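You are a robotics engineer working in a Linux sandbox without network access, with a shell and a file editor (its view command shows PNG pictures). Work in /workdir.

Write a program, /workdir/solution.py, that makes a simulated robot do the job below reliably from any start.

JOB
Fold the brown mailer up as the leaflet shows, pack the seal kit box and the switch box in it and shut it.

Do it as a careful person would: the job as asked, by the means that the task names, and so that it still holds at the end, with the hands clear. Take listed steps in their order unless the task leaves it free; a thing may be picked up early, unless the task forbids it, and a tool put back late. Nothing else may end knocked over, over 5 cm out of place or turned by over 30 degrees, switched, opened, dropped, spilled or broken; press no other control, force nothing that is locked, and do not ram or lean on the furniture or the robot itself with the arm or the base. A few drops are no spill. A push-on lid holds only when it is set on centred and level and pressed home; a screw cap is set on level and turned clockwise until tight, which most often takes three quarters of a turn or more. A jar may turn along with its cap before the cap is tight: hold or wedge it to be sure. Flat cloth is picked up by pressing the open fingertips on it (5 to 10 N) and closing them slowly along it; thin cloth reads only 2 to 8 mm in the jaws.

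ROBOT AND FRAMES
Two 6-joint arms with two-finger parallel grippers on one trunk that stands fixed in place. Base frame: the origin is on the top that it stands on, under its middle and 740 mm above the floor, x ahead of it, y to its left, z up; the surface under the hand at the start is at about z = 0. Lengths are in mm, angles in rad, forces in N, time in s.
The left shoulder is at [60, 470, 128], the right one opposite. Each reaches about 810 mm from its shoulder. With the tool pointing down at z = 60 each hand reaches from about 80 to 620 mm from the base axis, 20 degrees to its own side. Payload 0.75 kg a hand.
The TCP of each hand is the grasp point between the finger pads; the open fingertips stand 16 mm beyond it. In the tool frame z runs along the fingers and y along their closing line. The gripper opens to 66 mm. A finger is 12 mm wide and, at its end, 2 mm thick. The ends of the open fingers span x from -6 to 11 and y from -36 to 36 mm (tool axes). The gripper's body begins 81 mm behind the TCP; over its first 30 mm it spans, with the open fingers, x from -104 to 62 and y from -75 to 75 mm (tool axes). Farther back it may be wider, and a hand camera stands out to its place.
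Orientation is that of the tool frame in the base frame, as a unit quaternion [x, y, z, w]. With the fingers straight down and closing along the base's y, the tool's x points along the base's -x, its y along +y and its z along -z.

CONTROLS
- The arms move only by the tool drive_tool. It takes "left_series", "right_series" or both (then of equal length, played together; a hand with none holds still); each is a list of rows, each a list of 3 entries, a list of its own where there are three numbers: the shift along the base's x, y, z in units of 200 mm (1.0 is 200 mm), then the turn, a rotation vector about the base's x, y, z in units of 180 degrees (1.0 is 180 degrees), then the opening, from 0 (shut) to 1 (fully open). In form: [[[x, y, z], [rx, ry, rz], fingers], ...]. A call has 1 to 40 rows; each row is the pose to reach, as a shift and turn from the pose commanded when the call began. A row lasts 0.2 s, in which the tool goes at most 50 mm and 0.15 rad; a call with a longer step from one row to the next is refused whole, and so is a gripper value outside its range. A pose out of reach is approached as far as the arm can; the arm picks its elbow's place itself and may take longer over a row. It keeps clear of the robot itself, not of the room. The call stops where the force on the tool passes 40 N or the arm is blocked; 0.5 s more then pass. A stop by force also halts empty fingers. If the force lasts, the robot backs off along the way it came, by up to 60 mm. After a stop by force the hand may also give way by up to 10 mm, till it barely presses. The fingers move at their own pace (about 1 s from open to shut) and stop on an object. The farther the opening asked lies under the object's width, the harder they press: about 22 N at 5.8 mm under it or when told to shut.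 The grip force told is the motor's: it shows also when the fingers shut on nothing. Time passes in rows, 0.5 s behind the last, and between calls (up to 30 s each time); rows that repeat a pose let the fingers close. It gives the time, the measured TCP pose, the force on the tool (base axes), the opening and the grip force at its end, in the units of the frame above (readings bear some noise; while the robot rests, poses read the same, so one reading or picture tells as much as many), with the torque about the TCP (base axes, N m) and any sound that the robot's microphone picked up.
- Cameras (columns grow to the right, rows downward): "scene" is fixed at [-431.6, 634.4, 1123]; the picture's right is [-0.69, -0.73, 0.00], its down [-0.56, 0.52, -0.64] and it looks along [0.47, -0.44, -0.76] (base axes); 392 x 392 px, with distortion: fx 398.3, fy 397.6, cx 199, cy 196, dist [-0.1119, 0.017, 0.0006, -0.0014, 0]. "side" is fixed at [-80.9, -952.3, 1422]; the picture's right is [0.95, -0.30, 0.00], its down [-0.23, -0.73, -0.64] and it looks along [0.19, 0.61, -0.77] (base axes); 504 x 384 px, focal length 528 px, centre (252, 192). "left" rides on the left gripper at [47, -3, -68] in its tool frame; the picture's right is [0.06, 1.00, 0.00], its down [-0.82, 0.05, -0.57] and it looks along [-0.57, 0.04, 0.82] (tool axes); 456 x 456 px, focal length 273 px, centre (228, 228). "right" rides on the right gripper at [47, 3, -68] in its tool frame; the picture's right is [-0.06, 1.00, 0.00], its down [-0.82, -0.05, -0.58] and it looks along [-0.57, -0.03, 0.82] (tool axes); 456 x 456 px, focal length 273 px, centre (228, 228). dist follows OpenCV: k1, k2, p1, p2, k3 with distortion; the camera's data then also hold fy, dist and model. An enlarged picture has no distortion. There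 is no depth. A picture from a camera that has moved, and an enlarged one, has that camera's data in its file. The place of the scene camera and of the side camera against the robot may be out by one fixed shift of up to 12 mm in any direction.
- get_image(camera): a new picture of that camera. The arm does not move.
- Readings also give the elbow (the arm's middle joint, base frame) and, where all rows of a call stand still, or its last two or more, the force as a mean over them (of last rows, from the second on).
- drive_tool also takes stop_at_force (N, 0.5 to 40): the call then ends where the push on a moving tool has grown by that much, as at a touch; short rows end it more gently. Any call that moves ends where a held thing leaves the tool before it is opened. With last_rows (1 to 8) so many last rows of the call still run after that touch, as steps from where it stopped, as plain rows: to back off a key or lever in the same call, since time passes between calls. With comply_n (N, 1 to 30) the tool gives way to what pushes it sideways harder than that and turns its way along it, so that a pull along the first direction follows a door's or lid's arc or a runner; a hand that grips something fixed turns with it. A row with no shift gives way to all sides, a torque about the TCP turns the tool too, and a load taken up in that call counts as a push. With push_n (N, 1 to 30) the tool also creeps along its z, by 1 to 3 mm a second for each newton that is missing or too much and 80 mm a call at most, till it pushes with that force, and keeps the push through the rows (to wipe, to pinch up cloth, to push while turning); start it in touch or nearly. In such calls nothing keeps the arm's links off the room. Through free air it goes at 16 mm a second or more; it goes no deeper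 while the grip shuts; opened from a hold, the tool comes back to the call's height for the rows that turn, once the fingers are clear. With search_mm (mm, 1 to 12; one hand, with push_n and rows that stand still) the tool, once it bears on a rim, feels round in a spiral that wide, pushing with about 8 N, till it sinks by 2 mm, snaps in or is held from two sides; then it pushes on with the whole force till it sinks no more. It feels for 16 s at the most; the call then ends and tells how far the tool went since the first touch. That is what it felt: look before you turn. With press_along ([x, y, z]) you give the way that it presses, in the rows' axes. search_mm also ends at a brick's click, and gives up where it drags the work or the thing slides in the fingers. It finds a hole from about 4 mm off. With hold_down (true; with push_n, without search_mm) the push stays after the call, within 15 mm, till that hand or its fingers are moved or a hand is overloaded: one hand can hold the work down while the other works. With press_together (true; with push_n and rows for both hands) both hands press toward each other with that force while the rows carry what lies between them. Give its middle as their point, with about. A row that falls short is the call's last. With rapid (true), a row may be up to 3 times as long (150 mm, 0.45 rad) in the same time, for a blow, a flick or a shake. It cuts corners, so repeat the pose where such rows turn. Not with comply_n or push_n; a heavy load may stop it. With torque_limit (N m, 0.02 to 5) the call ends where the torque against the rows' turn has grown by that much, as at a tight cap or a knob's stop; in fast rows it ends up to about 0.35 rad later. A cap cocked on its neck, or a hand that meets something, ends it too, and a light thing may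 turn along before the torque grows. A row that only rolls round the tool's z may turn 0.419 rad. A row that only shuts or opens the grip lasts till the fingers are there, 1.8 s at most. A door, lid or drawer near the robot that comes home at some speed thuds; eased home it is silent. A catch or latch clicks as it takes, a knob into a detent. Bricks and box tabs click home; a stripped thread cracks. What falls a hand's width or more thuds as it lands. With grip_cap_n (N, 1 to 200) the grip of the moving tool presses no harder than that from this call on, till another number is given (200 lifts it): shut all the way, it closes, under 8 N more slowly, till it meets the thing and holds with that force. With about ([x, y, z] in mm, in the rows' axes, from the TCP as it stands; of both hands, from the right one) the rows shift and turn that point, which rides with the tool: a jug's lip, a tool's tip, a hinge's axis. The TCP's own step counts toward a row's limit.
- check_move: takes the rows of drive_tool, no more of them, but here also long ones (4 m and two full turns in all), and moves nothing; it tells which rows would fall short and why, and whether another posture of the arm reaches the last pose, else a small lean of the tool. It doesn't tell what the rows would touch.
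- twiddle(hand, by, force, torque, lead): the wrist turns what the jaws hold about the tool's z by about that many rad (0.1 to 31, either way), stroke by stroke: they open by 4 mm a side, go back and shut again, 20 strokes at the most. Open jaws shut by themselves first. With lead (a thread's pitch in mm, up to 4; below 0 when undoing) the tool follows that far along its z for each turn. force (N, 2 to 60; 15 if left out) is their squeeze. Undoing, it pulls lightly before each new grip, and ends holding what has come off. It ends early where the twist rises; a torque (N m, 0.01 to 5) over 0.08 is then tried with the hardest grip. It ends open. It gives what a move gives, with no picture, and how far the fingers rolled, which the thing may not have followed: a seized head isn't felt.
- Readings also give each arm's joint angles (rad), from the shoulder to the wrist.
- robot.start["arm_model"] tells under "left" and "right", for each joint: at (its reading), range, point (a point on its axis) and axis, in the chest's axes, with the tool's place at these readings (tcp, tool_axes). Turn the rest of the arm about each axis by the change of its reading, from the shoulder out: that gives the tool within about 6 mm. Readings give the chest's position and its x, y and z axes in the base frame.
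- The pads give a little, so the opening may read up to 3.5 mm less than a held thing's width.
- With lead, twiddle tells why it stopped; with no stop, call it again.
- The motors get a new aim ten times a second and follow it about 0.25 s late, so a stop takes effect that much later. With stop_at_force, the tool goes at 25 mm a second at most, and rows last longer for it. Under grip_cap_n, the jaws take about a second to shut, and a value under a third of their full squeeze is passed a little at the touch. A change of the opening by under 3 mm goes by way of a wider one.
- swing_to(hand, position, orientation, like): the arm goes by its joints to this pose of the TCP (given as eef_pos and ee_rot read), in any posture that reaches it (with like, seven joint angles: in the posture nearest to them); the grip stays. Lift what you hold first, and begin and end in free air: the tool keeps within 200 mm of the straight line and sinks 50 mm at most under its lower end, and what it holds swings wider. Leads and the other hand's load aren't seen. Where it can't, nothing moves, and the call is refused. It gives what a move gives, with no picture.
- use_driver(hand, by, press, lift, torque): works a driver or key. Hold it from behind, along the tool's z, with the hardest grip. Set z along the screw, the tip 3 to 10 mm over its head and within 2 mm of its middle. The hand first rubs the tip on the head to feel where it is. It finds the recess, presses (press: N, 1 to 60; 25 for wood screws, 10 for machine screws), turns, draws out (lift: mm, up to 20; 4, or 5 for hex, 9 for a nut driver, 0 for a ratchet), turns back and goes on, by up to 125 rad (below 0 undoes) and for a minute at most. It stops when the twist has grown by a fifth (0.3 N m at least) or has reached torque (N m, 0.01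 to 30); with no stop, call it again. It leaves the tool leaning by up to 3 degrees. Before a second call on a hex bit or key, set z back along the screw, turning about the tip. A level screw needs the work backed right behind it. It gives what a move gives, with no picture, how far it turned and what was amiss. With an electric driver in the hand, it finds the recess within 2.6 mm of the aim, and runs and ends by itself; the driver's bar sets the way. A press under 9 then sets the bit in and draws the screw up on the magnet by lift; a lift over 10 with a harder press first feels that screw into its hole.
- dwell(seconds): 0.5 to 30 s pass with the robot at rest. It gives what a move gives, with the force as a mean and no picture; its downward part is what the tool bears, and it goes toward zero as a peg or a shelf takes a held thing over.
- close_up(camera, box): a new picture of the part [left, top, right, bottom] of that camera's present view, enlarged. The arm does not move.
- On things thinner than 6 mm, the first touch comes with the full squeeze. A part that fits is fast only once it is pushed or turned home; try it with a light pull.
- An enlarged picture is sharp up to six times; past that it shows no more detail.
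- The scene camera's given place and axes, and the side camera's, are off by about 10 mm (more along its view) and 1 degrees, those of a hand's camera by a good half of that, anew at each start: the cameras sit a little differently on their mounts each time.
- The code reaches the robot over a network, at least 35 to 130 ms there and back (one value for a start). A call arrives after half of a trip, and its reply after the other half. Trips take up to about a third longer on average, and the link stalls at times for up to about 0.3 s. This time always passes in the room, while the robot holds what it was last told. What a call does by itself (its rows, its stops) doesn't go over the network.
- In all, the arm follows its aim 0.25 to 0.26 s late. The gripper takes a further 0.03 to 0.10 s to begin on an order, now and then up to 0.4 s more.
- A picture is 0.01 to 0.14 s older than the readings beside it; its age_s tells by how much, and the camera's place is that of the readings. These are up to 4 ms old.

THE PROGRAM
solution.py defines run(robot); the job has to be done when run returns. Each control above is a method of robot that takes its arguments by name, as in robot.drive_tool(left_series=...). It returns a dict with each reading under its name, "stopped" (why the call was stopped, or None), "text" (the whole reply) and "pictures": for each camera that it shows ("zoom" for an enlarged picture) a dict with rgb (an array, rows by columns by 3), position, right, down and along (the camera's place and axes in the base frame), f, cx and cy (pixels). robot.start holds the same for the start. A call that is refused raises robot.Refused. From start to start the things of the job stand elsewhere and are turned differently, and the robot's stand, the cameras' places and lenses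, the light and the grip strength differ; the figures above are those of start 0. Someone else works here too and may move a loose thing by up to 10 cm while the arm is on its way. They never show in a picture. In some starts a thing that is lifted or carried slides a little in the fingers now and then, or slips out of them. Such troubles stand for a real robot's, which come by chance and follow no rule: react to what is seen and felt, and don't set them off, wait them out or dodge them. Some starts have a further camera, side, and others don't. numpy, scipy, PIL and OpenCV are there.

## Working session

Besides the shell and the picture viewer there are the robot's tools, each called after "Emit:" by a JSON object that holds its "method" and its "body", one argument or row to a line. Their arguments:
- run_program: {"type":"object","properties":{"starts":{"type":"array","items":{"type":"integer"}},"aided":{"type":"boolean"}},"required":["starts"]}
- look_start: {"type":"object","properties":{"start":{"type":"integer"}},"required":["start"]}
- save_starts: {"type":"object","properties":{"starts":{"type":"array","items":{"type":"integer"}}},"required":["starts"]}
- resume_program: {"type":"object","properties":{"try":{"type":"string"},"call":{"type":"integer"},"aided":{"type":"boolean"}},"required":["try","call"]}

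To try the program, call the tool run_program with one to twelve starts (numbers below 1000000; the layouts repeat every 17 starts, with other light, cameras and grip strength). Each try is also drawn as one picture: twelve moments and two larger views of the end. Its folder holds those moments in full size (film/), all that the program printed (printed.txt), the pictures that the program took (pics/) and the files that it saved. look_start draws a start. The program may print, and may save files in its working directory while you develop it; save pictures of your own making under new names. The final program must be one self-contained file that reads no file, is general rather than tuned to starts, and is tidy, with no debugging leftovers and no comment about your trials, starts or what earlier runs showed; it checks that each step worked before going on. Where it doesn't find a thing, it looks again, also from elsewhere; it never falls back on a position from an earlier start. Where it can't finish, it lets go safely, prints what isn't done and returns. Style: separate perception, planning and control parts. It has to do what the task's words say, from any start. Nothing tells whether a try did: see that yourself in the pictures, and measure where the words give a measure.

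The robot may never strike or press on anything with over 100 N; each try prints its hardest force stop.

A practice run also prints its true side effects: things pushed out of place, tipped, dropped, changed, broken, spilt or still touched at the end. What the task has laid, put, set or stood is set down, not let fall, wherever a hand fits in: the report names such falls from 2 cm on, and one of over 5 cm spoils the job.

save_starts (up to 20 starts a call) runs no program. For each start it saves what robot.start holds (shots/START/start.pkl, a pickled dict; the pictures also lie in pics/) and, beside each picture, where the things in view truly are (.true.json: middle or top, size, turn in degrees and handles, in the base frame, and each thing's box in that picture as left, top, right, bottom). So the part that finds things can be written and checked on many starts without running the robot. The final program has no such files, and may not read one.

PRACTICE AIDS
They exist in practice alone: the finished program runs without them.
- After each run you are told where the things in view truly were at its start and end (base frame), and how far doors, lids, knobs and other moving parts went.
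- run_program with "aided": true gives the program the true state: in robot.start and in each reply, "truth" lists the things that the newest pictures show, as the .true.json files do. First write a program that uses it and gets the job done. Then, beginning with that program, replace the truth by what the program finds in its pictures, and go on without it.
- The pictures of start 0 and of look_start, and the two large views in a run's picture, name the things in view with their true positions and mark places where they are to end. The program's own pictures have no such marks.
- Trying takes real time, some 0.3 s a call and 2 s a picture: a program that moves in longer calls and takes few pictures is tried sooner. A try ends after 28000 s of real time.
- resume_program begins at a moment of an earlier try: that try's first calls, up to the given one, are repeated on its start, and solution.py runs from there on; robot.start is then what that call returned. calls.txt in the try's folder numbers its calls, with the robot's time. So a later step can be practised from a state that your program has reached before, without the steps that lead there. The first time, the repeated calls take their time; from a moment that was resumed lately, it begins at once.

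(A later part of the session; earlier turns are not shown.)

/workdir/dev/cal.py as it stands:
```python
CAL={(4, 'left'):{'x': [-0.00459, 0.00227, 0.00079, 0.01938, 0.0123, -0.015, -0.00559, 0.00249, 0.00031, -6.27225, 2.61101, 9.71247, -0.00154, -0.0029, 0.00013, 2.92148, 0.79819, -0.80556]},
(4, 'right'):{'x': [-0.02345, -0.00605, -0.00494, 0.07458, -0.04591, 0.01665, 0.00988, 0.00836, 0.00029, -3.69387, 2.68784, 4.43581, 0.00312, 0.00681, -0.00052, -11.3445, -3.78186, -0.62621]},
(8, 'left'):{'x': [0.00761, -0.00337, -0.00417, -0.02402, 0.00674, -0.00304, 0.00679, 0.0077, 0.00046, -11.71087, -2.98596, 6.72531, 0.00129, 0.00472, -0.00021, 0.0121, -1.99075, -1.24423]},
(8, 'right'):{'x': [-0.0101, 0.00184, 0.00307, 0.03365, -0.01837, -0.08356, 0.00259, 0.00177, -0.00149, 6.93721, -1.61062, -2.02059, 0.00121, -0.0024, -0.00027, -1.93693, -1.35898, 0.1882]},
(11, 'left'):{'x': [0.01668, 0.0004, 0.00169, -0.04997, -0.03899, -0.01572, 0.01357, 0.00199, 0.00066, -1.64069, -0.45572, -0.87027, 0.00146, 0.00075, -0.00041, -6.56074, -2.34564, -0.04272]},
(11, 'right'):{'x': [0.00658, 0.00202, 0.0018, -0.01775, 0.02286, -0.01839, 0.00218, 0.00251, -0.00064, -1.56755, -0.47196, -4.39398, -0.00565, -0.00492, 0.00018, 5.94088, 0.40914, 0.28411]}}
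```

```bash
cd /workdir; cat src/30_arm.py src/40_planner.py
```

```text
# =============================================================== the arms

JOINT_LOW = np.array([-3.054, -1.815, 0.035, -3.054, -1.8326, -3.054])
JOINT_HIGH = np.array([3.054, 1.2217, 3.1067, 3.054, 2.199, 3.054])
UPPER_ARM, FOREARM, WRIST_TO_TCP = np.array([59.55, 0.0, 300.0]), 300.0, 199.7
FULL_GAP = 66.0
TIP = np.array([2.5, 0.0, 16.0])
Way = namedtuple('Way', 'P R gap mailer')


def way(place, R, gap, mailer=None, point=TIP):
    """A waypoint that puts a point of the tool at a place, with the mailer as it should then be."""
    return Way(np.asarray(place, float) - R @ point, R, float(gap), mailer)


def shifted(w, shift):
    return w._replace(P=w.P + shift)


def backed(w, distance):
    return shifted(w, -distance * w.R[:, 2])


def fingertip(gap, side):
    """The inner edge of the end of one finger, in the tool frame."""
    return TIP + (0.0, side * gap / 2, 0.0)


def shoulder(hand):
    return np.array([60.0, 470.0 * SIGN[hand], 128.0])


def linkage(hand, q):
    """TCP, tool axes, a point on each joint's axis, and those axes, for the drawn geometry."""
    s = -SIGN[hand]
    base = rot_z(s * q[0])
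    upper = base @ rot_y(q[1])
    fore = upper @ rot_y(q[2])
    rolled = fore @ rot_z(s * q[3])
    pitched = rolled @ rot_y(q[4])
    tool = pitched @ rot_z(s * q[5])
    start = shoulder(hand)
    elbow = start + upper @ UPPER_ARM
    wrist = elbow + fore[:, 2] * FOREARM
    axes = np.array([s * UP, base[:, 1], base[:, 1], s * fore[:, 2], rolled[:, 1], s * pitched[:, 2]])
    return wrist + tool[:, 2] * WRIST_TO_TCP, tool, np.array([start, start, elbow, wrist, wrist, wrist]), axes


def reach_wrist(hand, wrist):
    """The first three joints that put the wrist at a place, or None."""
    offset = wrist - shoulder(hand)
    radius, upper = np.hypot(*offset[:2]), np.linalg.norm(UPPER_ARM)
    c = (offset @ offset - upper ** 2 - FOREARM ** 2) / (2 * upper * FOREARM)
    if abs(c) > 1:
        return None
    bend, kink = np.arccos(c), np.arctan2(UPPER_ARM[0], UPPER_ARM[2])
    pitch = np.arctan2(radius, offset[2]) - np.arctan2(FOREARM * np.sin(bend), upper + FOREARM * c)
    return np.array([-SIGN[hand] * np.arctan2(offset[1], offset[0]), pitch - kink, bend + kink])


def solve_joints(hand, P, R, flipped):
    """Joint angles for a pose, with the wrist bent one way or the other; None if out of reach."""
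    s = -SIGN[hand]
    q = reach_wrist(hand, P - R[:, 2] * WRIST_TO_TCP)
    if q is None:
        return None
    M = (rot_z(s * q[0]) @ rot_y(q[1] + q[2])).T @ R
    roll, pitch, spin = np.arctan2(M[1, 2], M[0, 2]), np.arccos(np.clip(M[2, 2], -1, 1)), np.arctan2(M[2, 1], -M[2, 0])
    if flipped:
        roll, pitch, spin = roll - np.copysign(np.pi, roll), -pitch, spin - np.copysign(np.pi, spin)
    return np.array([*q, s * roll, pitch, s * spin])


class Arm:
    """One arm as it truly is: the errors of its readings, and how its joints sag and stick.

    `errors` holds six joint offsets, the turn and shift of the hand camera on its mount,
    and the turn and shift of the arm's foot.
    """
    GIVE = 1 / np.array([130.0, 490.0, 600.0, 42.0, 100.0, 20.0])
    SAG = np.radians([0, 0.21, 0.118, 0.4, 0.35, 0])
    STICK = np.radians([0.2, 0.6, 0.3, 0.2, 0.28, 0.28])
    STICK_PER_LOAD = np.radians([0, 0.082, 0.08, 0, 0, 0])

    def __init__(self, hand):
        self.hand = hand
        self.errors = np.zeros(18)
        self.foot = shoulder(hand) * (1, 1, 0)
        self.q = np.zeros(6)
        self.heading = np.zeros(6)
        self.bias = np.zeros(6)
        self.push = np.zeros(3)
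        self.gap = FULL_GAP
        self.commanded = None

    def pose(self, q, errors=None):
        e = self.errors if errors is None else errors
        P, R = linkage(self.hand, q + e[:6])[:2]
        tilt = rotation(e[12:15])
        return self.foot + tilt @ (P - self.foot) + e[15:18], tilt @ R

    def joints(self, P, R, flipped):
        e = self.errors
        tilt = rotation(e[12:15])
        q = solve_joints(self.hand, tilt.T @ (P - e[15:18] - self.foot) + self.foot, tilt.T @ R, flipped)
        return None if q is None else q - e[:6]

    def weight_torques(self, q):
        _, R, points, axes = linkage(self.hand, q)
        start, elbow, wrist = points[[0, 2, 3]]
        masses = [(0.79, start + (elbow - start) * 0.7, 1), (0.32, elbow + (wrist - elbow) * 0.35, 2),
                  (0.41, elbow + (wrist - elbow) * 0.84, 3), (0.115, wrist + R[:, 2] * 47, 4),
                  (0.42, wrist + R @ (-34, 0, 95), 5), (0.18, wrist + R[:, 2] * 145, 5)]
        torques = np.zeros(6)
        for mass, centre, last in masses:
            moments = np.cross((centre - points) / 1000, (0, 0, -9.81 * mass))
            torques[:last + 1] += (axes * moments).sum(1)[:last + 1]
        return torques

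    def order_for(self, q):
        """The joint command that brings the joints to q next, and makes the tip push as asked."""
        P, R, points, axes = linkage(self.hand, q + self.errors[:6])
        bias = (axes * np.cross((P + R @ TIP - points) / 1000, self.push)).sum(1) * self.GIVE
        self.heading = np.clip(self.heading + (q + bias - self.q - self.bias) / np.radians(0.08), -1, 1)
        self.q, self.bias = q, bias
        weight = self.weight_torques(q)
        return q - self.SAG * weight + self.heading * (self.STICK + self.STICK_PER_LOAD * np.abs(weight)) + bias

    def rest_at(self, q):
        self.q, self.heading, self.bias, self.push = q, np.zeros(6), np.zeros(6), np.zeros(3)
        self.commanded = linkage(self.hand, q)[:2]


# =============================================================== planning

def finger_corners(gap, side):
    return np.array([(2.5 + a * min(6 + 0.305 * d, 27), side * (gap / 2 + y), 16 - d)
                     for d in (0, 70, 90) for a in (-1, 1) for y in (0.087 * d, 2 + 0.4 * d)])


HAND_PARTS = [cuboid((-28, 28), (-75, 75), (-81, -111)), cuboid((35, 66), (-20, 20), (-60, -100)),
              cuboid((-110, -20), (-25, 25), (-81, -150)), cuboid((-35, 35), (-35, 35), (-111, -215))]
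HAND_POINTS = np.vstack([surface_points(part, 14) for part in HAND_PARTS])
FINGER_POINTS = surface_points(finger_corners(0, 1), 9)
MAST_RADIUS, MAST_FOOT, LINK_RADIUS, SHOULDER_RADIUS = 25.0, 50.0, 38.0, 105.0
Plan = namedtuple('Plan', 'hand flipped margin option')


def outline_distances(outline, origin=400):
    picture = np.ones((2 * origin, 2 * origin), np.uint8)
    cv2.fillPoly(picture, [np.round(np.array(outline)[:, ::-1] + origin).astype(np.int32)], 0)
    return distance_transform_edt(picture).astype(np.float32)


PANEL_DISTANCES = {name: outline_distances(panel.outline) for name, panel in PANELS.items()}


def panel_distance(mailer, name, points):
    R, t = mailer.frame(name)
    local = (points - t) @ R
    index = np.clip(np.round(local[:, :2]).astype(int) + 400, 0, 799)
    beside = PANEL_DISTANCES[name][index[:, 0], index[:, 1]]
    return np.hypot(beside, np.maximum(np.abs(local[:, 2] - CARD / 2) - CARD, 0))


def hand_points(P, R, gap):
    """Points on the gripper's body, and points on its fingers."""
    finger = FINGER_POINTS + (0, gap / 2, 0)
    return P + HAND_POINTS @ R.T, P + np.vstack([finger, finger * (1, -1, 1)]) @ R.T


def link_points(hand, q):
    start, elbow, wrist = linkage(hand, q)[2][[0, 2, 3]]
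    return np.vstack([np.linspace(start, elbow, 8)[3:], np.linspace(elbow, wrist, 10)])


class Planner:
    """Rates hand paths by their room from joint limits, the robot, the mailer and other things."""

    def __init__(self, arms):
        self.arms = arms
        self.table = None

    def other_arm(self, hand):
        arm = self.arms[OTHER[hand]]
        return (cKDTree(np.vstack(hand_points(*arm.pose(arm.q), arm.gap))[::2]),
                cKDTree(link_points(arm.hand, arm.q)))

    def room(self, hand, q, gap, mailer, touched=(), other=None):
        """Distances (mm) from the arm to all that it must keep off; the fingers may touch some panels."""
        body, fingers = hand_points(*self.arms[hand].pose(q), gap)
        whole, links = np.vstack([body, fingers]), link_points(hand, q)
        from_mast = np.hypot(whole[:, 0], whole[:, 1]) - np.where(whole[:, 2] < 100, MAST_FOOT, MAST_RADIUS)
        from_shoulder = np.hypot(whole[:, 0] - 60, np.abs(whole[:, 1]) - 470) + np.maximum(whole[:, 2] - 220, 0)
        room = {'table': body[:, 2].min() if 'base' in touched else whole[:, 2].min(),
                'mast': min(from_mast.min(), np.hypot(links[:, 0], links[:, 1]).min() - MAST_RADIUS - LINK_RADIUS) - 8,
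                'shoulder': min(from_shoulder.min() - SHOULDER_RADIUS, (2.7 - q[2]) * 100)}
        if self.table is not None:
            room['things'] = min(self.table.room(body if 'things' in touched else whole),
                                 self.table.room(links) - LINK_RADIUS)
        if other is not None:
            sparse = whole[::3]
            room['other arm'] = min(other[0].query(sparse, distance_upper_bound=150)[0].min(),
                                    other[0].query(links, distance_upper_bound=150)[0].min() - LINK_RADIUS,
                                    other[1].query(sparse, distance_upper_bound=150)[0].min() - LINK_RADIUS, 100) - 10
        for name in CREASES if mailer is not None else ():
            R, t = mailer.frame(name)
            if R[2, 2] > 0.998 and abs(mailer.point(name, *PANELS[name].outline[0])[2]) < 6:
                continue
            distance = panel_distance(mailer, name, body if name in touched else whole)
            room[name] = distance.min() - 0.5 * np.count_nonzero(distance == 0)
        return room

    def margins(self, hand, ways, flipped, touched=(), other=None):
        """The least room of each kind along a path, with the joints' room reckoned in mm too."""
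        least, before = {}, None
        for w in ways:
            q = self.arms[hand].joints(w.P, w.R, flipped)
            if q is None or (before is not None and np.abs(q - before).max() > 2.5):
                return {'reach': -100.0}
            before = q
            room = self.room(hand, q, w.gap, w.mailer, ('base', *touched), other)
            room['joints'] = min((q - JOINT_LOW).min(), (JOINT_HIGH - q).min(), q[2] - 0.5) * 100 - 3
            room['wrist'] = (abs(q[4]) - 0.18) * 80
            for kind, value in room.items():
                least[kind] = min(least.get(kind, np.inf), value)
        return least

    @staticmethod
    def soft_least(margins):
        values = np.minimum(list(margins.values()), 40.0)
        return -5.0 * np.log(np.exp(-values / 5.0).sum())

    def choose(self, options, path_of, touched=(), beside_other=False):
        """The best of the options. Each begins with a hand; path_of(*option) gives its waypoints."""
        best = None
        for option in options:
            hand, ways = option[0], path_of(*option)
            other = self.other_arm(hand) if beside_other else None
            for flipped in (False, True):
                margin = self.soft_least(self.margins(hand, ways, flipped, touched, other))
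                if best is None or margin > best.margin:
                    best = Plan(hand, flipped, margin, option)
        return best

    def raised(self, hand, q, height, radius=None, bearing=None):
        """q with the wrist moved up to a height, and drawn in or round if asked."""
        offset = linkage(hand, q)[2][3] - shoulder(hand)
        out = min(np.hypot(*offset[:2]), 470.0) if radius is None else radius
        angle = np.arctan2(offset[1], offset[0]) if bearing is None else -SIGN[hand] * bearing
        wrist = shoulder(hand) + (out * np.cos(angle), out * np.sin(angle), max(offset[2], height - 128))
        first = reach_wrist(hand, wrist)
        return q if first is None else np.r_[first, q[3:]]

    def route(self, hand, goal, gap, mailer, touched=()):
        """Postures to swing through, the goal included, that keep the arm clear on its way there."""
        start, other = self.arms[hand].q, self.other_arm(hand)

        def clearance(q):
            return min(self.room(hand, q, gap, mailer, touched, other).values())

        wanted = min(25.0, clearance(start) - 3, clearance(goal) - 3)
        routes = [[goal]]
        for height in (340, 440, 520):
            a, b = self.raised(hand, start, height), self.raised(hand, goal, height)
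            routes += [[a, goal], [b, goal], [a, b, goal]]
        for bearing in (0.4, -0.1):
            c, d = (self.raised(hand, q, 480, 330, bearing) for q in (start, goal))
            routes += [[c, d, goal], [self.raised(hand, start, 480), c, d, self.raised(hand, goal, 480), goal]]
        best = (-np.inf, None)
        for route in routes:
            least = np.inf
            for q in tween([start, *route], 0.1)[1:-1]:
                least = min(least, clearance(q))
                if least <= best[0]:
                    break
            if least >= wanted:
                return route
            if least > best[0]:
                best = (least, route)
        if best[0] < min(0.0, wanted - 10):
            raise Mishap(f'no clear way for the {hand} arm')
        return best[1]
```

```bash
cd /workdir; cat src/50_motion.py src/70_paths.py
```

```text
# =============================================================== control

class Rig:
    """Moves the arms along waypoints given in the true base frame."""

    def __init__(self, robot):
        self.robot = robot
        self.reading = robot.start
        self.arms = {hand: Arm(hand) for hand in SIGN}
        self.planner = Planner(self.arms)
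        self.heard = ''
        for hand, arm in self.arms.items():
            arm.rest_at(self.joints(hand))

    def joints(self, hand):
        return np.array(self.reading[f'{hand}_joint angles'])[[0, 1, 3, 4, 5, 6]]

    def gap(self, hand):
        return self.reading[f'{hand}_finger_gap']

    def here(self, hand):
        arm = self.arms[hand]
        return Way(*arm.pose(arm.q), arm.gap, None)

    def call(self, control, hands=(), **arguments):
        try:
            self.reading = getattr(self.robot, control)(**arguments)
        except self.robot.Refused as refusal:
            self.give_up(hands, f'{control} was refused: {refusal}')
        self.heard += self.reading['text']
        if self.reading['stopped'] or 'out of reach' in self.reading['text']:
            self.give_up(hands, self.reading['stopped'] or 'a pose was out of reach')

    def give_up(self, hands, why):
        for hand in hands:
            self.arms[hand].rest_at(self.joints(hand))
        raise Mishap(why)

    def wait(self, seconds):
        for _ in range(-(-seconds // 30)):
            self.call('dwell', seconds=min(seconds, 30))

    def swing(self, hand, goal):
        """Joint-space move, in pieces short enough for the tool to keep near its straight line."""
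        arm = self.arms[hand]
        path = np.array([linkage(hand, q)[0] for q in np.linspace(arm.q, goal, 9)])
        bulge = np.linalg.norm(path - np.linspace(path[0], path[-1], 9), axis=1).max()
        if bulge > 150 or path[:, 2].min() < min(path[0, 2], path[-1, 2]) - 35:
            self.swing(hand, (arm.q + goal) / 2)
            return self.swing(hand, goal)
        order = arm.order_for(goal)
        P, R = linkage(hand, order)[:2]
        self.call('swing_to', [hand], hand=hand, position=P.tolist(),
                  orientation=Rotation.from_matrix(R).as_quat().tolist(), like=[*order[:2], 0.0, *order[2:]])
        arm.commanded = (P, R)

    def travel(self, hand, w, flipped, mailer, touched=()):
        """Through free air to a waypoint; the grip stays as it is."""
        goal = self.arms[hand].joints(w.P, w.R, flipped)
        if goal is None:
            raise Mishap('a pose is out of reach')
        self.travel_to(hand, goal, mailer, touched)

    def travel_to(self, hand, goal, mailer, touched=()):
        if np.abs(goal - self.arms[hand].q).max() > 0.01:
            for q in self.planner.route(hand, goal, self.arms[hand].gap, mailer, touched):
                self.swing(hand, q)

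    def follow(self, hand, ways, step=20.0, turn=7.0, hold=0, **options):
        """Along straight lines through the waypoints, by at most `step` mm and `turn` degrees a row."""
        arm = self.arms[hand]
        flipped = arm.q[4] + arm.errors[4] < 0
        last, q, targets = self.here(hand), arm.q, []
        for w in ways:
            goal = arm.joints(w.P, w.R, flipped)
            if goal is None:
                raise Mishap('a pose is out of reach')
            shift, spin = w.P - last.P, rotvec(w.R @ last.R.T)
            n = int(max(np.linalg.norm(shift) / step, np.degrees(np.linalg.norm(spin)) / turn,
                        np.abs(goal - q).max() / 0.2) - 1e-3) + 1
            targets += [(arm.joints(last.P + shift * k / n, rotation(spin * k / n) @ last.R, flipped), w.gap)
                        for k in range(1, n + 1)]
            last, q = w, goal
        rows, (P0, R0) = [], arm.commanded
        for q, gap in targets + targets[-1:] * hold:
            P, R = linkage(hand, arm.order_for(q))[:2]
            spin = rotvec(R @ R0.T)
            n = int(max(np.linalg.norm(P - P0) / 48, np.linalg.norm(spin) / 0.145)) + 1
            rows += [(P0 + (P - P0) * k / n, rotation(spin * k / n) @ R0, gap) for k in range(1, n + 1)]
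            P0, R0 = P, R
        for first in range(0, len(rows), 20):
            part, (P0, R0) = rows[first:first + 20], arm.commanded
            series = [[((P - P0) / 200).tolist(), (rotvec(R @ R0.T) / np.pi).tolist(), gap / FULL_GAP]
                      for P, R, gap in part]
            arm.gap = part[-1][2]
            self.call('drive_tool', [hand], **{f'{hand}_series': series}, **options)
            arm.commanded = part[-1][:2]

    def grip(self, hand, gap, force=200):
        self.follow(hand, [self.here(hand)._replace(gap=gap)], hold=3, grip_cap_n=force)

    def press(self, hand, newtons):
        """From the next move on, the fingertips bear down with this force."""
        self.arms[hand].push = -newtons * UP


    def feel(self, hand, w, point):
        """Touch down at a waypoint; how much higher than planned a point of the tool came to rest."""
        self.follow(hand, [shifted(w, 6 * UP), shifted(w, 2 * UP)])
        self.press(hand, 10)
        self.follow(hand, [shifted(w, -UP)], hold=1)
        P, R = self.arms[hand].pose(self.joints(hand))
        self.press(hand, 0)
        self.follow(hand, [shifted(w, 7 * UP)])
        return (P + R @ point - w.P - w.R @ point)[2]

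# =============================================================== hand paths for the folds

Grasp = namedtuple('Grasp', 'panel point slant facing')


def pinch_way(mailer, grasp, gap=0.0):
    """The fingers pinch a panel at a point; the hand lies in the panel's plane, toward `slant`."""
    R, _ = mailer.frame(grasp.panel)
    body = np.array([cos(grasp.slant), sin(grasp.slant), 0.0])
    return way(mailer.point(grasp.panel, *grasp.point), R @ aim(body, grasp.facing * np.cross(UP, body)), gap, mailer)


def fold_ways(mailer, grasp, creases, keys, step=6.0):
    """The pinched panel is led through the key angles of the creases."""
    return [pinch_way(mailer.bent(dict(zip(creases, key))), grasp) for key in tween(keys, step)]


def ear_grasp(side, end, height, out, slant, facing=1):
    s, e = SIGN[side], END[end]
    return Grasp(f'{side} {end} ear', (e * (WALL_U + height), s * (EAR_V + out)),
                 np.degrees(np.arctan2(s * cos(slant), e * sin(slant))), facing * s * e)


SPAN = 63.0


def span_way(mailer, ear, facing, tilt, outward, height, gap=SPAN):
    """One fingertip stands by a flat ear's crease, the other at its free edge; tilting lifts the edge."""
    s, e = PANELS[ear].outward[1], END[PANELS[ear].parent]
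    R = mailer.axes @ aim((0, -s * sin(tilt), cos(tilt)), (facing, 0, 0))
    place = mailer.at(90 * e, s * (EAR_EDGE_V + outward - SPAN), height)
    return way(place, R, gap, mailer, fingertip(SPAN, s * facing))


def side_wall_state(mailer, side, outer, roll):
    return mailer.bent({f'{side} outer': outer, f'{side} top': roll / 2, f'{side} inner': roll / 2})



# Outer wall's angle, roll of the inner wall, and the fingertip's distance from the inner wall's crease.
PRISE = [(0, 0, 62.5), (0, 20, 61), (0, 40, 58), (4, 50, 55), (25, 50, 48), (55, 50, 46), (86, 60, 46)]
# The same, with the hand's elevation and its opening.
ROLL_OVER = [(30, 15, 52, 32, 66), (50, 35, 47, 30, 66), (75, 56, 45, 38, 66), (87, 72, 42, 46, 66),
             (90, 90, 38, 53, 66), (90, 125, 42, 62, 46)]
ROLL_DOWN = [ROLL_OVER[-1], (90, 150, 45, 73, 35), (90, 165, 47, 79, 24), (90, 180, 48, 82, 13)]


def prise_way(mailer, side, facing, outer, roll, reach):
    """The lower finger catches the flat side flap by its edge, gets under it and stands it up."""
    s = SIGN[side]
    state = side_wall_state(mailer, side, outer, roll)
    R = mailer.axes @ aim((0, s * cos(70), sin(70)), (facing, 0, 0))
    return way(state.point(f'{side} inner', -14, s * (INNER_V + reach), 0.5), R, 40, state, fingertip(40, -s * facing))


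def roll_way(mailer, side, facing, lean, u, outer, roll, reach, elevation, gap):
    """The upper finger leads the inner wall by its back; the lower one comes to lie on the outer wall."""
    s = SIGN[side]
    state = side_wall_state(mailer, side, outer, roll)
    R = aim((0, s * cos(elevation), sin(elevation)), (facing, 0, 0)) @ rot_y(np.radians(lean * min(outer / 80, 1)))
    place = state.point(f'{side} inner', u, s * (INNER_V + reach), 0)
    return way(place, mailer.axes @ R, gap, state, fingertip(gap, s * facing))
```

```bash
cd /workdir; cat src/80_job.py dev2/x1.py dev2/harness.py dev2/trueeyes.py; cat tools/mk2.sh
```

```text
# =============================================================== the job

WORK_PLACE = (285.0, 0.0, 0.0)


class Job:
    def __init__(self, robot):
        self.rig = Rig(robot)
        self.planner = self.rig.planner
        self.eyes = Eyes(self.rig)
        self.mailer = None

    def look(self, expected=None):
        self.mailer = self.eyes.mailer(self.mailer.bent(expected or {}))

    def choose(self, options, path_of, touched=(), beside_other=False):
        plan = self.planner.choose(options, path_of, touched, beside_other)
        if plan.margin < -15:
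            raise Mishap('no hand has room for this')
        return plan

    def take_hold(self, plan, w, opening, touched=()):
        """Bring the open fingers over a panel along their own length, and pinch it."""
        rig, hand = self.rig, plan.hand
        w = w._replace(gap=opening)
        rig.travel(hand, backed(w, 70), plan.flipped, self.mailer, touched)
        rig.follow(hand, [backed(w, 60), backed(w, 45), backed(w, 30), w], step=15)
        rig.grip(hand, 0)
        if not 1.0 < rig.gap(hand) < 6.0:
            raise Mishap('the card is not between the fingers')

    def let_go(self, hand, opening=20.0):
        self.rig.grip(hand, opening)
        self.rig.follow(hand, [backed(self.rig.here(hand), 70)])

    def lift_ear(self, ear):
        """Bend a flat ear up between the fingertips of one hand, so that a finger fits under it."""
        rig, s = self.rig, PANELS[ear].outward[1]

        def path(hand, facing):
            return [span_way(self.mailer, ear, facing, *key) for key in ((0, 4, 90), (-3, 0, 3), (22, 0, 4), (43, 0, 4))]

        plan = self.choose(product(SIGN, (1, -1)), path, (ear,))
        hand, facing = plan.option
        rig.travel(hand, span_way(self.mailer, ear, facing, -6, 6, 70), plan.flipped, self.mailer)
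        rig.follow(hand, [span_way(self.mailer, ear, facing, -6, 6, 30)])
        outer = rig.feel(hand, span_way(self.mailer, ear, facing, -6, 6, SPAN * sin(6)), fingertip(SPAN, -s * facing))
        inner = rig.feel(hand, span_way(self.mailer, ear, facing, 2, 2, CARD), fingertip(SPAN, s * facing))
        level = np.degrees((outer - inner - CARD + 0.6) / SPAN); log('  probe %.1f %.1f level %.1f' % (outer, inner, level))

        def at(tilt, outward, height, gap=SPAN):
            return span_way(self.mailer, ear, facing, level + tilt, outward, inner + height, gap)

        for tilt, nudge, hover in ((28, -3, 3.8), (45, -7, 6.0)):
            rig.follow(hand, [at(-0.7, nudge + 11, z) for z in (14, 8, hover)])
            rig.follow(hand, [at(-0.7, nudge, hover)], step=2)
            rig.press(hand, 20)
            rig.follow(hand, [at(0, nudge, 3)])
            rig.follow(hand, [at(0, nudge, 3, SPAN - 7)], grip_cap_n=5)
            rig.follow(hand, [at(a, nudge, 3 + 1.5 * sin(a), SPAN - 7 - 0.2 * a) for (a,) in tween([[0], [tilt]], 3)[1:]])
            rig.press(hand, 0)
            rig.follow(hand, [at(tilt, nudge, 8, FULL_GAP)])
            rig.follow(hand, [at(tilt, nudge + 2, 30, FULL_GAP)])
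        rig.follow(hand, [at(0, 2, 80, FULL_GAP)])

    def raise_wall(self, end):
        """Raise the front or back wall by one of its ears, and bend it on till it stands by itself."""
        rig = self.rig
        lifting, bending = [(0, 48), (20, 40), (55, 18)], [(55, 18), (90, 0), (149, -18)]

        def path(hand, slant, facing, step=20):
            grasp, creases = ear_grasp(hand, end, 34, 38, slant, facing), (end, f'{hand} {end} ear')
            first = fold_ways(self.mailer, grasp, creases, lifting, step)
            return ([backed(first[0], 70)] + first +
                    fold_ways(self.mailer.placed(*WORK_PLACE), grasp, creases, bending, step))

        ears = [f'{side} {end} ear' for side in SIGN]
        side = self.choose(product(SIGN, (32, 40, 50), (1, -1)), path, ears + ['left wing', 'right wing']).hand
        ear = f'{side} {end} ear'
        self.lift_ear(ear)
        self.look({ear: 22})
        plan = self.choose(product([side], (32, 36, 40, 45, 50), (1, -1)), path, ears + ['left wing', 'right wing'])
        grasp, creases = ear_grasp(side, end, 34, 38, *plan.option[1:]), (end, ear)
        ways = fold_ways(self.mailer, grasp, creases, lifting)
        self.take_hold(plan, ways[0], FULL_GAP)
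        rig.follow(side, ways)
        self.mailer = self.mailer.placed(*WORK_PLACE)
        onward = fold_ways(self.mailer, grasp, creases, bending)
        if np.linalg.norm(onward[0].P - ways[-1].P) > 15:
            rig.follow(side, [shifted(ways[-1], 15 * UP), shifted(onward[0], 15 * UP)], step=12, turn=4)
        rig.follow(side, onward)
        rig.wait(HOLD)
        rig.follow(side, fold_ways(self.mailer, grasp, creases, [bending[-1], (90, 0)]))
        self.let_go(side)
        self.look({end: 88, ear: 0})

    def fold_ear(self, side, end):
        ear = f'{side} {end} ear'
        creases, start = (end, ear), (self.mailer[end], self.mailer[ear])
        keys = [start, (70, 35), (72, 132)] if end == 'back' else [start, (86, 40), (86, 140)]

        def path(hand, grasp):
            ways = fold_ways(self.mailer, grasp, creases, keys, 10)
            return [backed(ways[0], 70)] + ways

        slants = (28, 40, 44, 48, 52) if end == 'back' else (60, 68, 75, 85)
        grasps = [ear_grasp(side, end, height, out, slant, facing) for (height, out), slant, facing
                  in product(((44, 38), (34, 43)), slants, (1, -1))]
        plan = self.choose(product([side], grasps), path, (ear, f'{side} wing'))
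        grasp = plan.option[1]
        ways = fold_ways(self.mailer, grasp, creases, keys)
        self.take_hold(plan, ways[0], 30)
        self.rig.follow(side, ways)
        self.rig.wait(HOLD2)
        self.rig.follow(side, fold_ways(self.mailer, grasp, creases, [keys[-1], (min(start[0], 89), 80)]))
        self.let_go(side)
        self.look({ear: 76, end: min(start[0], 92)})


    def hold_down(self, hand, u, v):
        """Closed fingertips press the mailer's floor onto the table."""
        def path(hand, facing):
            R = self.mailer.axes @ aim(UP, (facing, 0, 0))
            return [way(self.mailer.at(u, v, w), R, 0, self.mailer) for w in (130, 15, 6, 2)]

        plan = self.choose([(hand, 1)], path)
        ways = path(*plan.option)
        self.rig.grip(hand, 0)
        self.rig.travel(hand, ways[0], plan.flipped, self.mailer)
        self.rig.follow(hand, ways)
        self.rig.press(hand, 18)
        self.rig.follow(hand, ways[-1:])

    def lift_off(self, hand, height=130.0):
        self.rig.press(hand, 0)
        self.rig.follow(hand, [shifted(self.rig.here(hand), height * UP)], step=30)

    def roll_wall(self, side):
        """Raise a side wall over the ears and roll its inner half down till the tabs click."""
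        rig, inner = self.rig, f'{side} inner'

        def path(hand, facing, lean, u, keys=ROLL_OVER + ROLL_DOWN[1:], step=70):
            return [roll_way(self.mailer, side, facing, lean, u, *key) for key in tween(keys, step)]

        touched = [f'{side} {part}' for part in ('inner', 'top', 'outer', 'back ear', 'front ear')]
        plan = self.choose(product([side], (1, -1), (-4, -8), (-26, -18)), path, touched)
        self.hold_down(OTHER[side], -24, -50 * SIGN[side])
        facing = plan.option[1]

        def prise(keys):
            return [prise_way(self.mailer, side, facing, *key) for key in tween(keys, 2.5)]

        start = prise([(0, 0, 76)])[0]
        rig.grip(side, start.gap)
        rig.travel(side, shifted(start, 60 * UP), plan.flipped, self.mailer)
        rig.follow(side, [shifted(start, z * UP) for z in (12, 4, 0)])
        rig.press(side, 4)
        rig.follow(side, prise(PRISE[:1]), step=2)
        rig.press(side, 0)
        rig.follow(side, prise(PRISE[:4]))
        rig.follow(side, prise(PRISE[3:])[::2])
        rig.wait(5)
        ways = prise([PRISE[-1], (42, 16, 50)])[::3]
        rig.follow(side, ways)
        ways = path(*plan.option, ROLL_OVER, 5)
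        rig.follow(side, [backed(rig.here(side), 35), shifted(backed(ways[0], 30), 45 * UP), backed(ways[0], 15), ways[0]])
        for k in range(len(ROLL_OVER) - 1):
            rig.follow(side, path(*plan.option, ROLL_OVER[k:k + 2], 5)); self.eyes.snap(self.mailer, 150, (0, 100 * SIGN[side], 50))
        self.lift_off(OTHER[side], 150)
        rig.follow(OTHER[side], [shifted(rig.here(OTHER[side]), (0, -80 * SIGN[side], 0))], step=30)
        for k in range(len(ROLL_DOWN) - 1):
            rig.follow(side, path(*plan.option, ROLL_DOWN[k:k + 2], 5)); self.eyes.snap(self.mailer, 150, (0, 100 * SIGN[side], 50))
        rig.grip(side, 0)
        self.let_go(side, 26)
        self.look({f'{side} outer': 90, f'{side} top': 90, inner: 90})
def run(robot):
    global HOLD,HOLD2; HOLD,HOLD2={4:(60,30),8:(120,30),11:(180,60)}[which()]
    staged(robot,[('park',park),('back',lambda J:J.raise_wall('back')),('front',lambda J:J.raise_wall('front')),
   ('e1',lambda J:J.fold_ear('left','back')),('e2',lambda J:J.fold_ear('right','back')),('e3',lambda J:J.fold_ear('left','front')),('e4',lambda J:J.fold_ear('right','front')),
   ('s1',lambda J:J.roll_wall('left')),('s2',lambda J:J.roll_wall('right')),('end',lambda J:0)])

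# ---- practice harness
import pickle,os,time
np.set_printoptions(precision=1,suppress=True,linewidth=200)
exec(open('/workdir/dev/cal.py').read())
TRUTH_NAME={'back':'back wall','front':'front wall','lid':'lid','tuck':'tuck flap'}
for _n in SIGN: TRUTH_NAME.update({_n+' wing':_n+' lid wing',_n+' back ear':_n+' back ear',_n+' front ear':_n+' front ear',_n+' outer':_n+' outer wall',_n+' top':_n+' wall top',_n+' inner':_n+' inner wall'})
SHORT={n:''.join(w[0] for w in n.split()) if ' ' in n else n[:2] for n in CREASES}
def log(*a):
    with open('log.txt','a') as f: print(*a,file=f)
def things(r):
    t=r.get('truth') or []
    if isinstance(t,dict): t=t['things']
    return {x['name'].replace('brown mailer ',''):x for x in t}
def brief(m,ref=None): return 'M(%.0f,%.0f,%.0f) '%(m.x,m.y,m.yaw)+' '.join('%s=%.0f'%(SHORT[n],m[n]) for n in CREASES if (abs(m[n])>2 if ref is None else abs(m[n]-ref[n])>1.5))
class Proxy:
    """counts calls, keeps the newest truth"""
    def __init__(s,robot): s.robot=robot; s.n=0; s.start=robot.start; s.Refused=robot.Refused; s.T={}; s.note(robot.start); s.dry=bool(robot.start.get('dry')); s.shown=None
    def note(s,r):
        T=things(r); s.T.update(T); s.fresh=set(T)
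    def __getattr__(s,k):
        f=getattr(s.robot,k)
        def call(**kw):
            s.n+=1
            r=f(**kw); s.note(r); return r
        return call
    def truth(s):
        T=s.T; t=T['brown mailer']; A={n:T[k]['now'] for n,k in TRUTH_NAME.items() if k in T}; yaw=t['yaw']+90
        m=Mailer(*t['centre'][:2],yaw,A); a=[];b=[]
        for n,(u,v) in CENTRE.items():
            k=TRUTH_NAME.get(n,'brown mailer')
            if k in s.fresh and t['tilt']<1.5: a.append(Mailer(0,0,0,A).point(n,u,v)[:2]); b.append(T[k]['centre'][:2])
        if len(a)>5:
            a=np.array(a); b=np.array(b,float); a0=a-a.mean(0); b0=b-b.mean(0); th=np.arctan2((a0[:,0]*b0[:,1]-a0[:,1]*b0[:,0]).sum(),(a0*b0).sum())
            c=b.mean(0)-rot_z(th)[:2,:2]@a.mean(0)
            if abs(wrapped(np.degrees(th)-yaw))<1: m=m.placed(*c,np.degrees(th))
        return m
CENTRE={'base':(0,0),'back':(95.5,0),'lid':(189.6,0),'tuck':(279.7,0),'front':(-95,0)}
for _n,_s in SIGN.items(): CENTRE.update({_n+' outer':(0,132.4*_s),_n+' top':(0,169.9*_s),_n+' inner':(0,206.5*_s),_n+' wing':(189.6,112.5*_s),_n+' back ear':(94.2,122.6*_s),_n+' front ear':(-94.2,122.6*_s)})
def spy():
    call=Rig.call
    def logged(s,control,hands=(),**kw):
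        why=''
        try: call(s,control,hands,**kw)
        except Mishap as e: why=' MISHAP %s'%e; raise
        finally:
            r=s.reading; R=s.robot; txt=''
            for h in hands:
                a=s.arms[h]; P,Q=a.pose(s.joints(h)); P0,Q0=a.pose(a.q)
                txt+=' %s e%.0f/%.0f F%s g%.1f/%.0f'%(h[0],np.linalg.norm(P-P0),np.degrees(np.linalg.norm(rotvec(Q.T@Q0))),str(np.round(r[h+'_wrist_force']).astype(int)).replace('  ',' '),r[h+'_finger_gap'],r[h+'_grip_force'])
            if 'brown mailer' in R.T and not R.dry:
                m=R.truth(); t=R.T['brown mailer']; txt+=' '+brief(m,R.shown)+(' tilt%d z%d'%(t['tilt'],t['centre'][2]) if t['tilt']>1.5 or t['centre'][2]>3 else ''); R.shown=m
            ex=[l for l in r['text'].split('\n') if l and not l.startswith(('left_','right_','chest','time','stops so')) and 'joints allow' not in l]
            log('%d %.0fs %s%s%s%s'%(R.n,r['time'],control[:2],txt,why,' NOTE %s'%str(ex)[:200] if ex else ''))
    Rig.call=logged
    choose=Planner.choose
    def chosen(s,options,path_of,touched=(),beside_other=False):
        t=time.process_time(); p=choose(s,options,path_of,touched,beside_other); W=s.margins(p.hand,path_of(*p.option),p.flipped,touched,s.other_arm(p.hand) if beside_other else None)
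        log('  plan',str(p.option).replace('np.float64','')[:130],'flip' if p.flipped else '','%.0f'%p.margin,{k:int(v) for k,v in sorted(W.items(),key=lambda t:t[1]) if v<15},'%.1fs'%(time.process_time()-t)); return p
    Planner.choose=chosen
def freeze(o):
    if isinstance(o,Proxy): return ('@robot',)
    if isinstance(o,tuple) and hasattr(o,'_fields'): return ('@nt',type(o).__name__,[freeze(x) for x in o])
    if type(o).__name__ in globals() and hasattr(o,'__dict__') and type(o).__module__==Rig.__module__:
        if id(o) in SEEN: return ('@ref',id(o))
        SEEN[id(o)]=1; return ('@obj',type(o).__name__,id(o),{k:freeze(v) for k,v in o.__dict__.items()})
    if isinstance(o,dict): return {k:freeze(v) for k,v in o.items()}
    if isinstance(o,list): return [freeze(v) for v in o]
    return o
def thaw(o,R):
    if isinstance(o,tuple) and o and isinstance(o[0],str):
        if o[0]=='@robot': return R
        if o[0]=='@nt': return globals()[o[1]](*[thaw(x,R) for x in o[2]])
        if o[0]=='@ref': return SEEN[o[1]]
        if o[0]=='@obj':
            C=globals()[o[1]]; x=SEEN[o[2]]=C.__new__(C); x.__dict__.update({k:thaw(v,R) for k,v in o[3].items()}); return x
    if isinstance(o,dict): return {k:thaw(v,R) for k,v in o.items()}
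    if isinstance(o,list): return [thaw(v,R) for v in o]
    return o
SEEN={}
def which():
    return int(os.environ['DRY']) if 'DRY' in os.environ else int(os.getcwd().split('start')[-1])
def staged(robot,stages,resume=None,cal=True):
    """stages: list of (name, function of job); resume: (run folder, checkpoint name)"""
    spy(); R=Proxy(robot); S=which()
    if resume:
        D=pickle.load(open('/workdir/runs/%03d_start%d/ck_%s.pkl'%(resume[0],S,resume[1]),'rb')); SEEN.clear(); J=thaw(D['J'],R); R.n=D['n']; R.T=D['T']|(R.T if not R.dry else {})
        if R.dry: robot.q={h:solve_joints(h,*a.commanded,a.q[4]<0) for h,a in J.rig.arms.items()}
    else:
        J=Job(R)
        if cal:
            for h,a in J.rig.arms.items(): a.errors=np.array(CAL.get((S,h),{'x':np.zeros(18)})['x'])
            J.mailer=R.truth()
    if R.dry: robot.job=J
    for name,f in stages:
        if not R.dry: SEEN.clear(); J.rig.heard=''; pickle.dump(dict(J=freeze(J),n=R.n,T=R.T),open('ck_%s.pkl'%name,'wb'))
        log('#### %s at call %d'%(name,R.n))
        try: f(J)
        except Mishap as e: log('FAILED',e); J.eyes.snap(J.mailer); return

def view_pose(hand,target,distance=380,elevation=58,bearing=110):
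    s=SIGN[hand]; d=np.array([cos(elevation)*cos(bearing),s*cos(elevation)*sin(bearing),sin(elevation)])
    sight=unit([-0.36,0,0.93]); z=-d; top=unit(UP-z*(z@UP)); F=np.column_stack([-top,np.cross(z,-top),z]); R=F@rot_y(np.radians(21))
    return way(np.array(target)+d*distance,R,66,None,np.array([47,0,-68.]))
class Eyes:
    def __init__(s,rig): s.rig=rig; s.fixed={k:{a:b for a,b in p.items() if a!='rgb'} for k,p in rig.robot.start['pictures'].items() if k in('scene','side')}; s.k=0
    def zoom(s,cam,P,half):
        p=s.fixed[cam]; d=np.array(P)-p['position']; z=d@p['along']; x,y=p['cx']+p['f']*(d@p['right'])/z,p['cy']+p['f']*(d@p['down'])/z; w=p['f']*half/np.linalg.norm(d); H,W={'scene':(392,392),'side':(384,504)}[cam]
        return s.rig.robot.close_up(camera=cam,box=[int(np.clip(x-w,0,W-10)),int(np.clip(y-w,0,H-10)),int(np.clip(x+w,10,W)),int(np.clip(y+w,10,H))])['pictures']['zoom']
    def snap(s,m,half=170,at=(0,0,50)):
        if not s.rig.robot.dry: return [(c,s.zoom(c,m.at(*at),half)) for c in s.fixed]
    def mailer(s,guess):
        rig=s.rig; R=rig.robot
        for h in SIGN:
            if rig.arms[h].gap<66: rig.grip(h,66)
            rig.travel(h,view_pose(h,(270,0,50),400,58,100),False,guess)
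        if R.dry: return guess
        pics=s.snap(guess,270,(40,0,50))+[(h,R.get_image(camera=h)['pictures'][h]) for h in SIGN]; m=R.truth()
        pickle.dump(dict(pics=pics,q={h:rig.joints(h) for h in SIGN},errors={h:a.errors for h,a in rig.arms.items()},truth=(m.x,m.y,m.yaw,m.angles),guess=(guess.x,guess.y,guess.yaw,guess.angles),T=R.T),open('look_%03d.pkl'%R.n,'wb'))
        log('  look',brief(m)); return m
def move_box(J,h,c,yaw,goal,gyaw,z=0):
    rig=J.rig; W=lambda p,a,z,g:way((p[0],p[1],z),aim(UP,(cos(a),sin(a),0)),g)
    rig.travel(h,W(c,yaw,100,66),False,J.mailer); rig.follow(h,[W(c,yaw,k,66) for k in (40,14,5)]); rig.grip(h,0,15)
    rig.follow(h,[W(c,yaw,100,0),W(goal,gyaw,100,0)]+[W(goal,gyaw,z+k,0) for k in (25,10,5)],step=30); rig.grip(h,60); rig.follow(h,[W(goal,gyaw,110,60)],step=30)
def park(J):
    J.look(); T=J.rig.robot.T; h='right'
    for n,goal in(('switch box',(400,-390)),('seal kit box',(490,-300))):
        t=T[n]; yaw=180+wrapped(t['yaw']-180-10,180)+10
        if np.hypot(t['centre'][0]-goal[0],t['centre'][1]-goal[1])>60: move_box(J,h,t['centre'],yaw,goal,180)
#!/bin/bash
cd /workdir; cat src/[1-5]*.py src/[78]*.py dev2/harness.py dev2/trueeyes.py "$@" > solution.py
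```

```bash
cd /workdir; sed -n '/#### s1/,$p' runs/029_start11/log.txt | cut -c1-220; echo; sed -n '/#### e4/,$p' runs/027_start4/log.txt | cut -c1-220; ls runs/027_start4 runs/027_start4/pics | head -80
```

```text
#### s1 at call 196
  plan ('left', 1, -4, -18) flip 9 {'joints': 11} 0.2s
  plan ('right', 1)  12 {'front': 14} 0.0s
197 919s dr r e4/1 F[2 1 1] g0.0/24 M(249,2,-18) 
198 920s sw r e1/0 F[0 1 1] g0.0/25 M(249,2,-18) 
199 923s dr r e1/0 F[ 0 0 10] g0.0/24 M(249,2,-18) 
200 924s dr r e1/0 F[ 1 2 19] g0.0/25 M(249,2,-18) 
201 926s dr l e12/1 F[ 1 0 -1] g40.0/0 M(249,2,-18) 
202 928s sw l e2/0 F[ 3 -5 1] g40.0/0 M(249,2,-18) 
203 930s sw l e1/0 F[ 4 -2 0] g40.0/0 M(249,2,-18) 
204 931s sw l e2/0 F[ 0 -1 2] g40.0/0 M(249,2,-18) 
205 933s dr l e0/0 F[ 0 -1 2] g40.0/0 M(249,2,-18) 
206 935s dr l e6/1 F[-3 10 11] g40.5/2 M(249,2,-18) 
207 940s dr l e9/1 F[0 5 1] g40.5/2 M(249,2,-19) lt=15 li=35
208 941s dr l e5/1 F[-2 6 3] g40.5/2 M(249,2,-19) li=40
209 945s dr l e1/0 F[-3 5 -1] g39.9/0 M(249,2,-19) 
210 950s dw M(249,2,-19) 
211 953s dr l e2/0 F[ 4 -4 0] g40.1/0 M(249,2,-19) lt=0 li=17
212 956s dr l e1/0 F[1 0 1] g66.0/0 M(249,2,-19) 
213 958s dr l e3/0 F[ 1 4 -4] g66.0/0 M(249,2,-19) lo=13 lt=12 li=38
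216 960s dr l e8/1 F[-3 15 14] g65.2/0 M(250,1,-19) fr=72 lfe=70 lo=37 lt=28 li=88
219 962s dr l e23/3 F[-9 15 28] g64.2/0 M(250,0,-19) ba=78 fr=75 lbe=124 lfe=128 lo=57 lt=95 li=18
222 964s dr l e0/0 F[0 2 7] g65.7/0 M(250,-0,-20) ba=81 fr=77 lbe=134 lfe=136 lo=60 lt=86 li=28 MISHAP stopped in row 5 (left hand): the force on the tool passed its limit at 42 N (the readings are from after the stop); 
FAILED stopped in row 5 (left hand): the force on the tool passed its limit at 42 N (the readings are from after the stop); the commanded pose is now the measured one

#### e4 at call 163
  plan ('right', Grasp(panel='right front ear', point=(-95.5, -138.0), slant=(-165.00000000000003), facing=1.0))  13 {'front': 13} 0.4s
164 394s sw r e1/0 F[1 4 0] g66.1/0 M(285,-10,-9) 
165 396s dr r e1/0 F[-1 2 1] g29.9/0 M(285,-10,-9) 
166 398s dr r e2/0 F[-2 0 6] g2.0/28 M(285,-10,-9) 
167 402s dr r e18/24 F[-2 -6 0] g2.0/28 M(267,1,0) rfe=101
168 404s dr r e1/0 F[-2 -5 0] g2.0/29 M(267,1,1) rfe=125
169 424s dw M(267,3,1) 
170 427s dr r e2/0 F[4 5 0] g2.0/28 M(267,3,1) rfe=70
171 429s dr r e1/0 F[ 1 3 -1] g19.7/0 M(267,3,1) 
172 431s dr r e1/0 F[ 0 0 -2] g19.7/0 M(267,3,1) 
173 433s dr r e5/0 F[-1 -1 -2] g66.0/0 M(267,3,1) 
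174 435s sw r e2/0 F[ 0 1 -3] g66.0/0 M(267,3,1) 
  look M(267,3,1) ba=75 fr=83 lbe=76 lfe=71 rbe=74 rfe=70
#### s1 at call 178
  plan ('left', -1, -8, -18)  -2 {'shoulder': 1, 'wrist': 6, 'left wing': 11, 'lid': 13, 'table': 13} 0.6s
  plan ('right', 1)  16 {} 0.0s
179 438s dr r e5/1 F[0 2 0] g0.1/21 M(267,3,1) 
180 440s sw r e1/0 F[0 2 1] g0.1/20 M(267,3,1) 
181 443s dr r e2/0 F[-1 0 7] g0.1/19 M(267,3,1) 
182 443s dr r e1/0 F[ 2 2 18] g0.1/20 M(267,3,1) 
183 445s dr l e10/2 F[ 1 -1 -1] g29.6/0 M(267,3,1) 
184 447s sw l e1/0 F[ 3 -3 -1] g29.6/0 M(267,3,1) 
185 449s dr l e2/0 F[ 0 -1 2] g29.6/0 M(267,3,1) 
186 451s dr l e3/1 F[-4 9 8] g30.2/2 M(267,3,1) 
187 453s dr l e5/1 F[ 0 8 -2] g30.7/4 M(267,3,1) lt=8 li=7
188 456s dr l e2/0 F[ 0 3 -2] g30.1/1 M(267,3,1) lo=10 lt=13 li=12
189 457s dr l e2/0 F[-3 6 0] g30.1/2 M(267,3,1) lt=23 li=15
190 460s dr l e1/0 F[ 3 -2 -2] g29.5/0 M(267,3,1) lo=-0 lt=7 li=2
191 462s dr l e1/0 F[0 0 2] g0.1/22 M(267,3,1) 
192 464s dr l e11/2 F[-4 26 6] g0.1/22 M(269,-4,1) lt=5 li=-0
195 466s dr l e10/2 F[-1 29 2] g0.1/22 M(270,-9,1) lt=9 li=5
198 468s dr l e1/0 F[ 3 1 -2] g0.1/22 M(271,-9,1) lo=10 lt=18 li=11
201 470s dr l e1/0 F[ 0 1 -4] g0.1/22 M(271,-9,1) lo=28
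204 474s dr l e1/0 F[-2 3 1] g66.1/0 M(271,-9,1) fr=76 lbe=78 lfe=79 lo=57 lt=15 li=8
207 476s dr l e1/0 F[ 0 2 -1] g66.1/0 M(271,-9,1) lbe=85 lfe=86 lo=78
210 478s dr l e3/0 F[-1 4 4] g66.2/0 M(271,-9,1) lbe=97 lfe=99 lo=92 lt=26 li=14
213 480s dr l e11/2 F[-6 16 13] g65.8/0 M(271,-9,1) lbe=99 lt=50
216 482s dr l e0/0 F[0 0 2] g56.6/0 M(271,-9,1) lbe=101 lt=53 li=9 MISHAP stopped in row 6 (left hand): the force on the tool passed its limit at 40 N (the readings are from after the stop); the commanded pose is now the
FAILED stopped in row 6 (left hand): the force on the tool passed its limit at 40 N (the readings are from after the stop); the commanded pose is now the measured one
runs/027_start4:
calls.txt
ck_back.pkl
ck_e1.pkl
ck_e2.pkl
ck_e3.pkl
ck_e4.pkl
ck_front.pkl
ck_park.pkl
ck_s1.pkl
film
film.png
log.txt
look_006.pkl
look_048.pkl
look_068.pkl
look_096.pkl
look_116.pkl
look_132.pkl
look_148.pkl
look_163.pkl
look_178.pkl
pics
printed.txt
solution.py

runs/027_start4/pics:
000_left.json
000_left.png
000_right.json
000_right.png
000_scene.json
000_scene.png
000_side.json
000_side.png
003_zoom.json
003_zoom.png
004_zoom.json
004_zoom.png
005_left.json
005_left.png
006_right.json
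006_right.png
057_zoom.json
057_zoom.png
058_zoom.json
058_zoom.png
059_left.json
059_left.png
060_right.json
060_right.png
084_zoom.json
084_zoom.png
085_zoom.json
085_zoom.png
086_left.json
086_left.png
087_right.json
087_right.png
116_zoom.json
116_zoom.png
117_zoom.json
117_zoom.png
118_left.json
118_left.png
119_right.json
119_right.png
140_zoom.json
140_zoom.png
141_zoom.json
141_zoom.png
142_left.json
142_left.png
143_right.json
143_right.png
158_zoom.json
158_zoom.png
159_zoom.json
159_zoom.png
160_left.json
```

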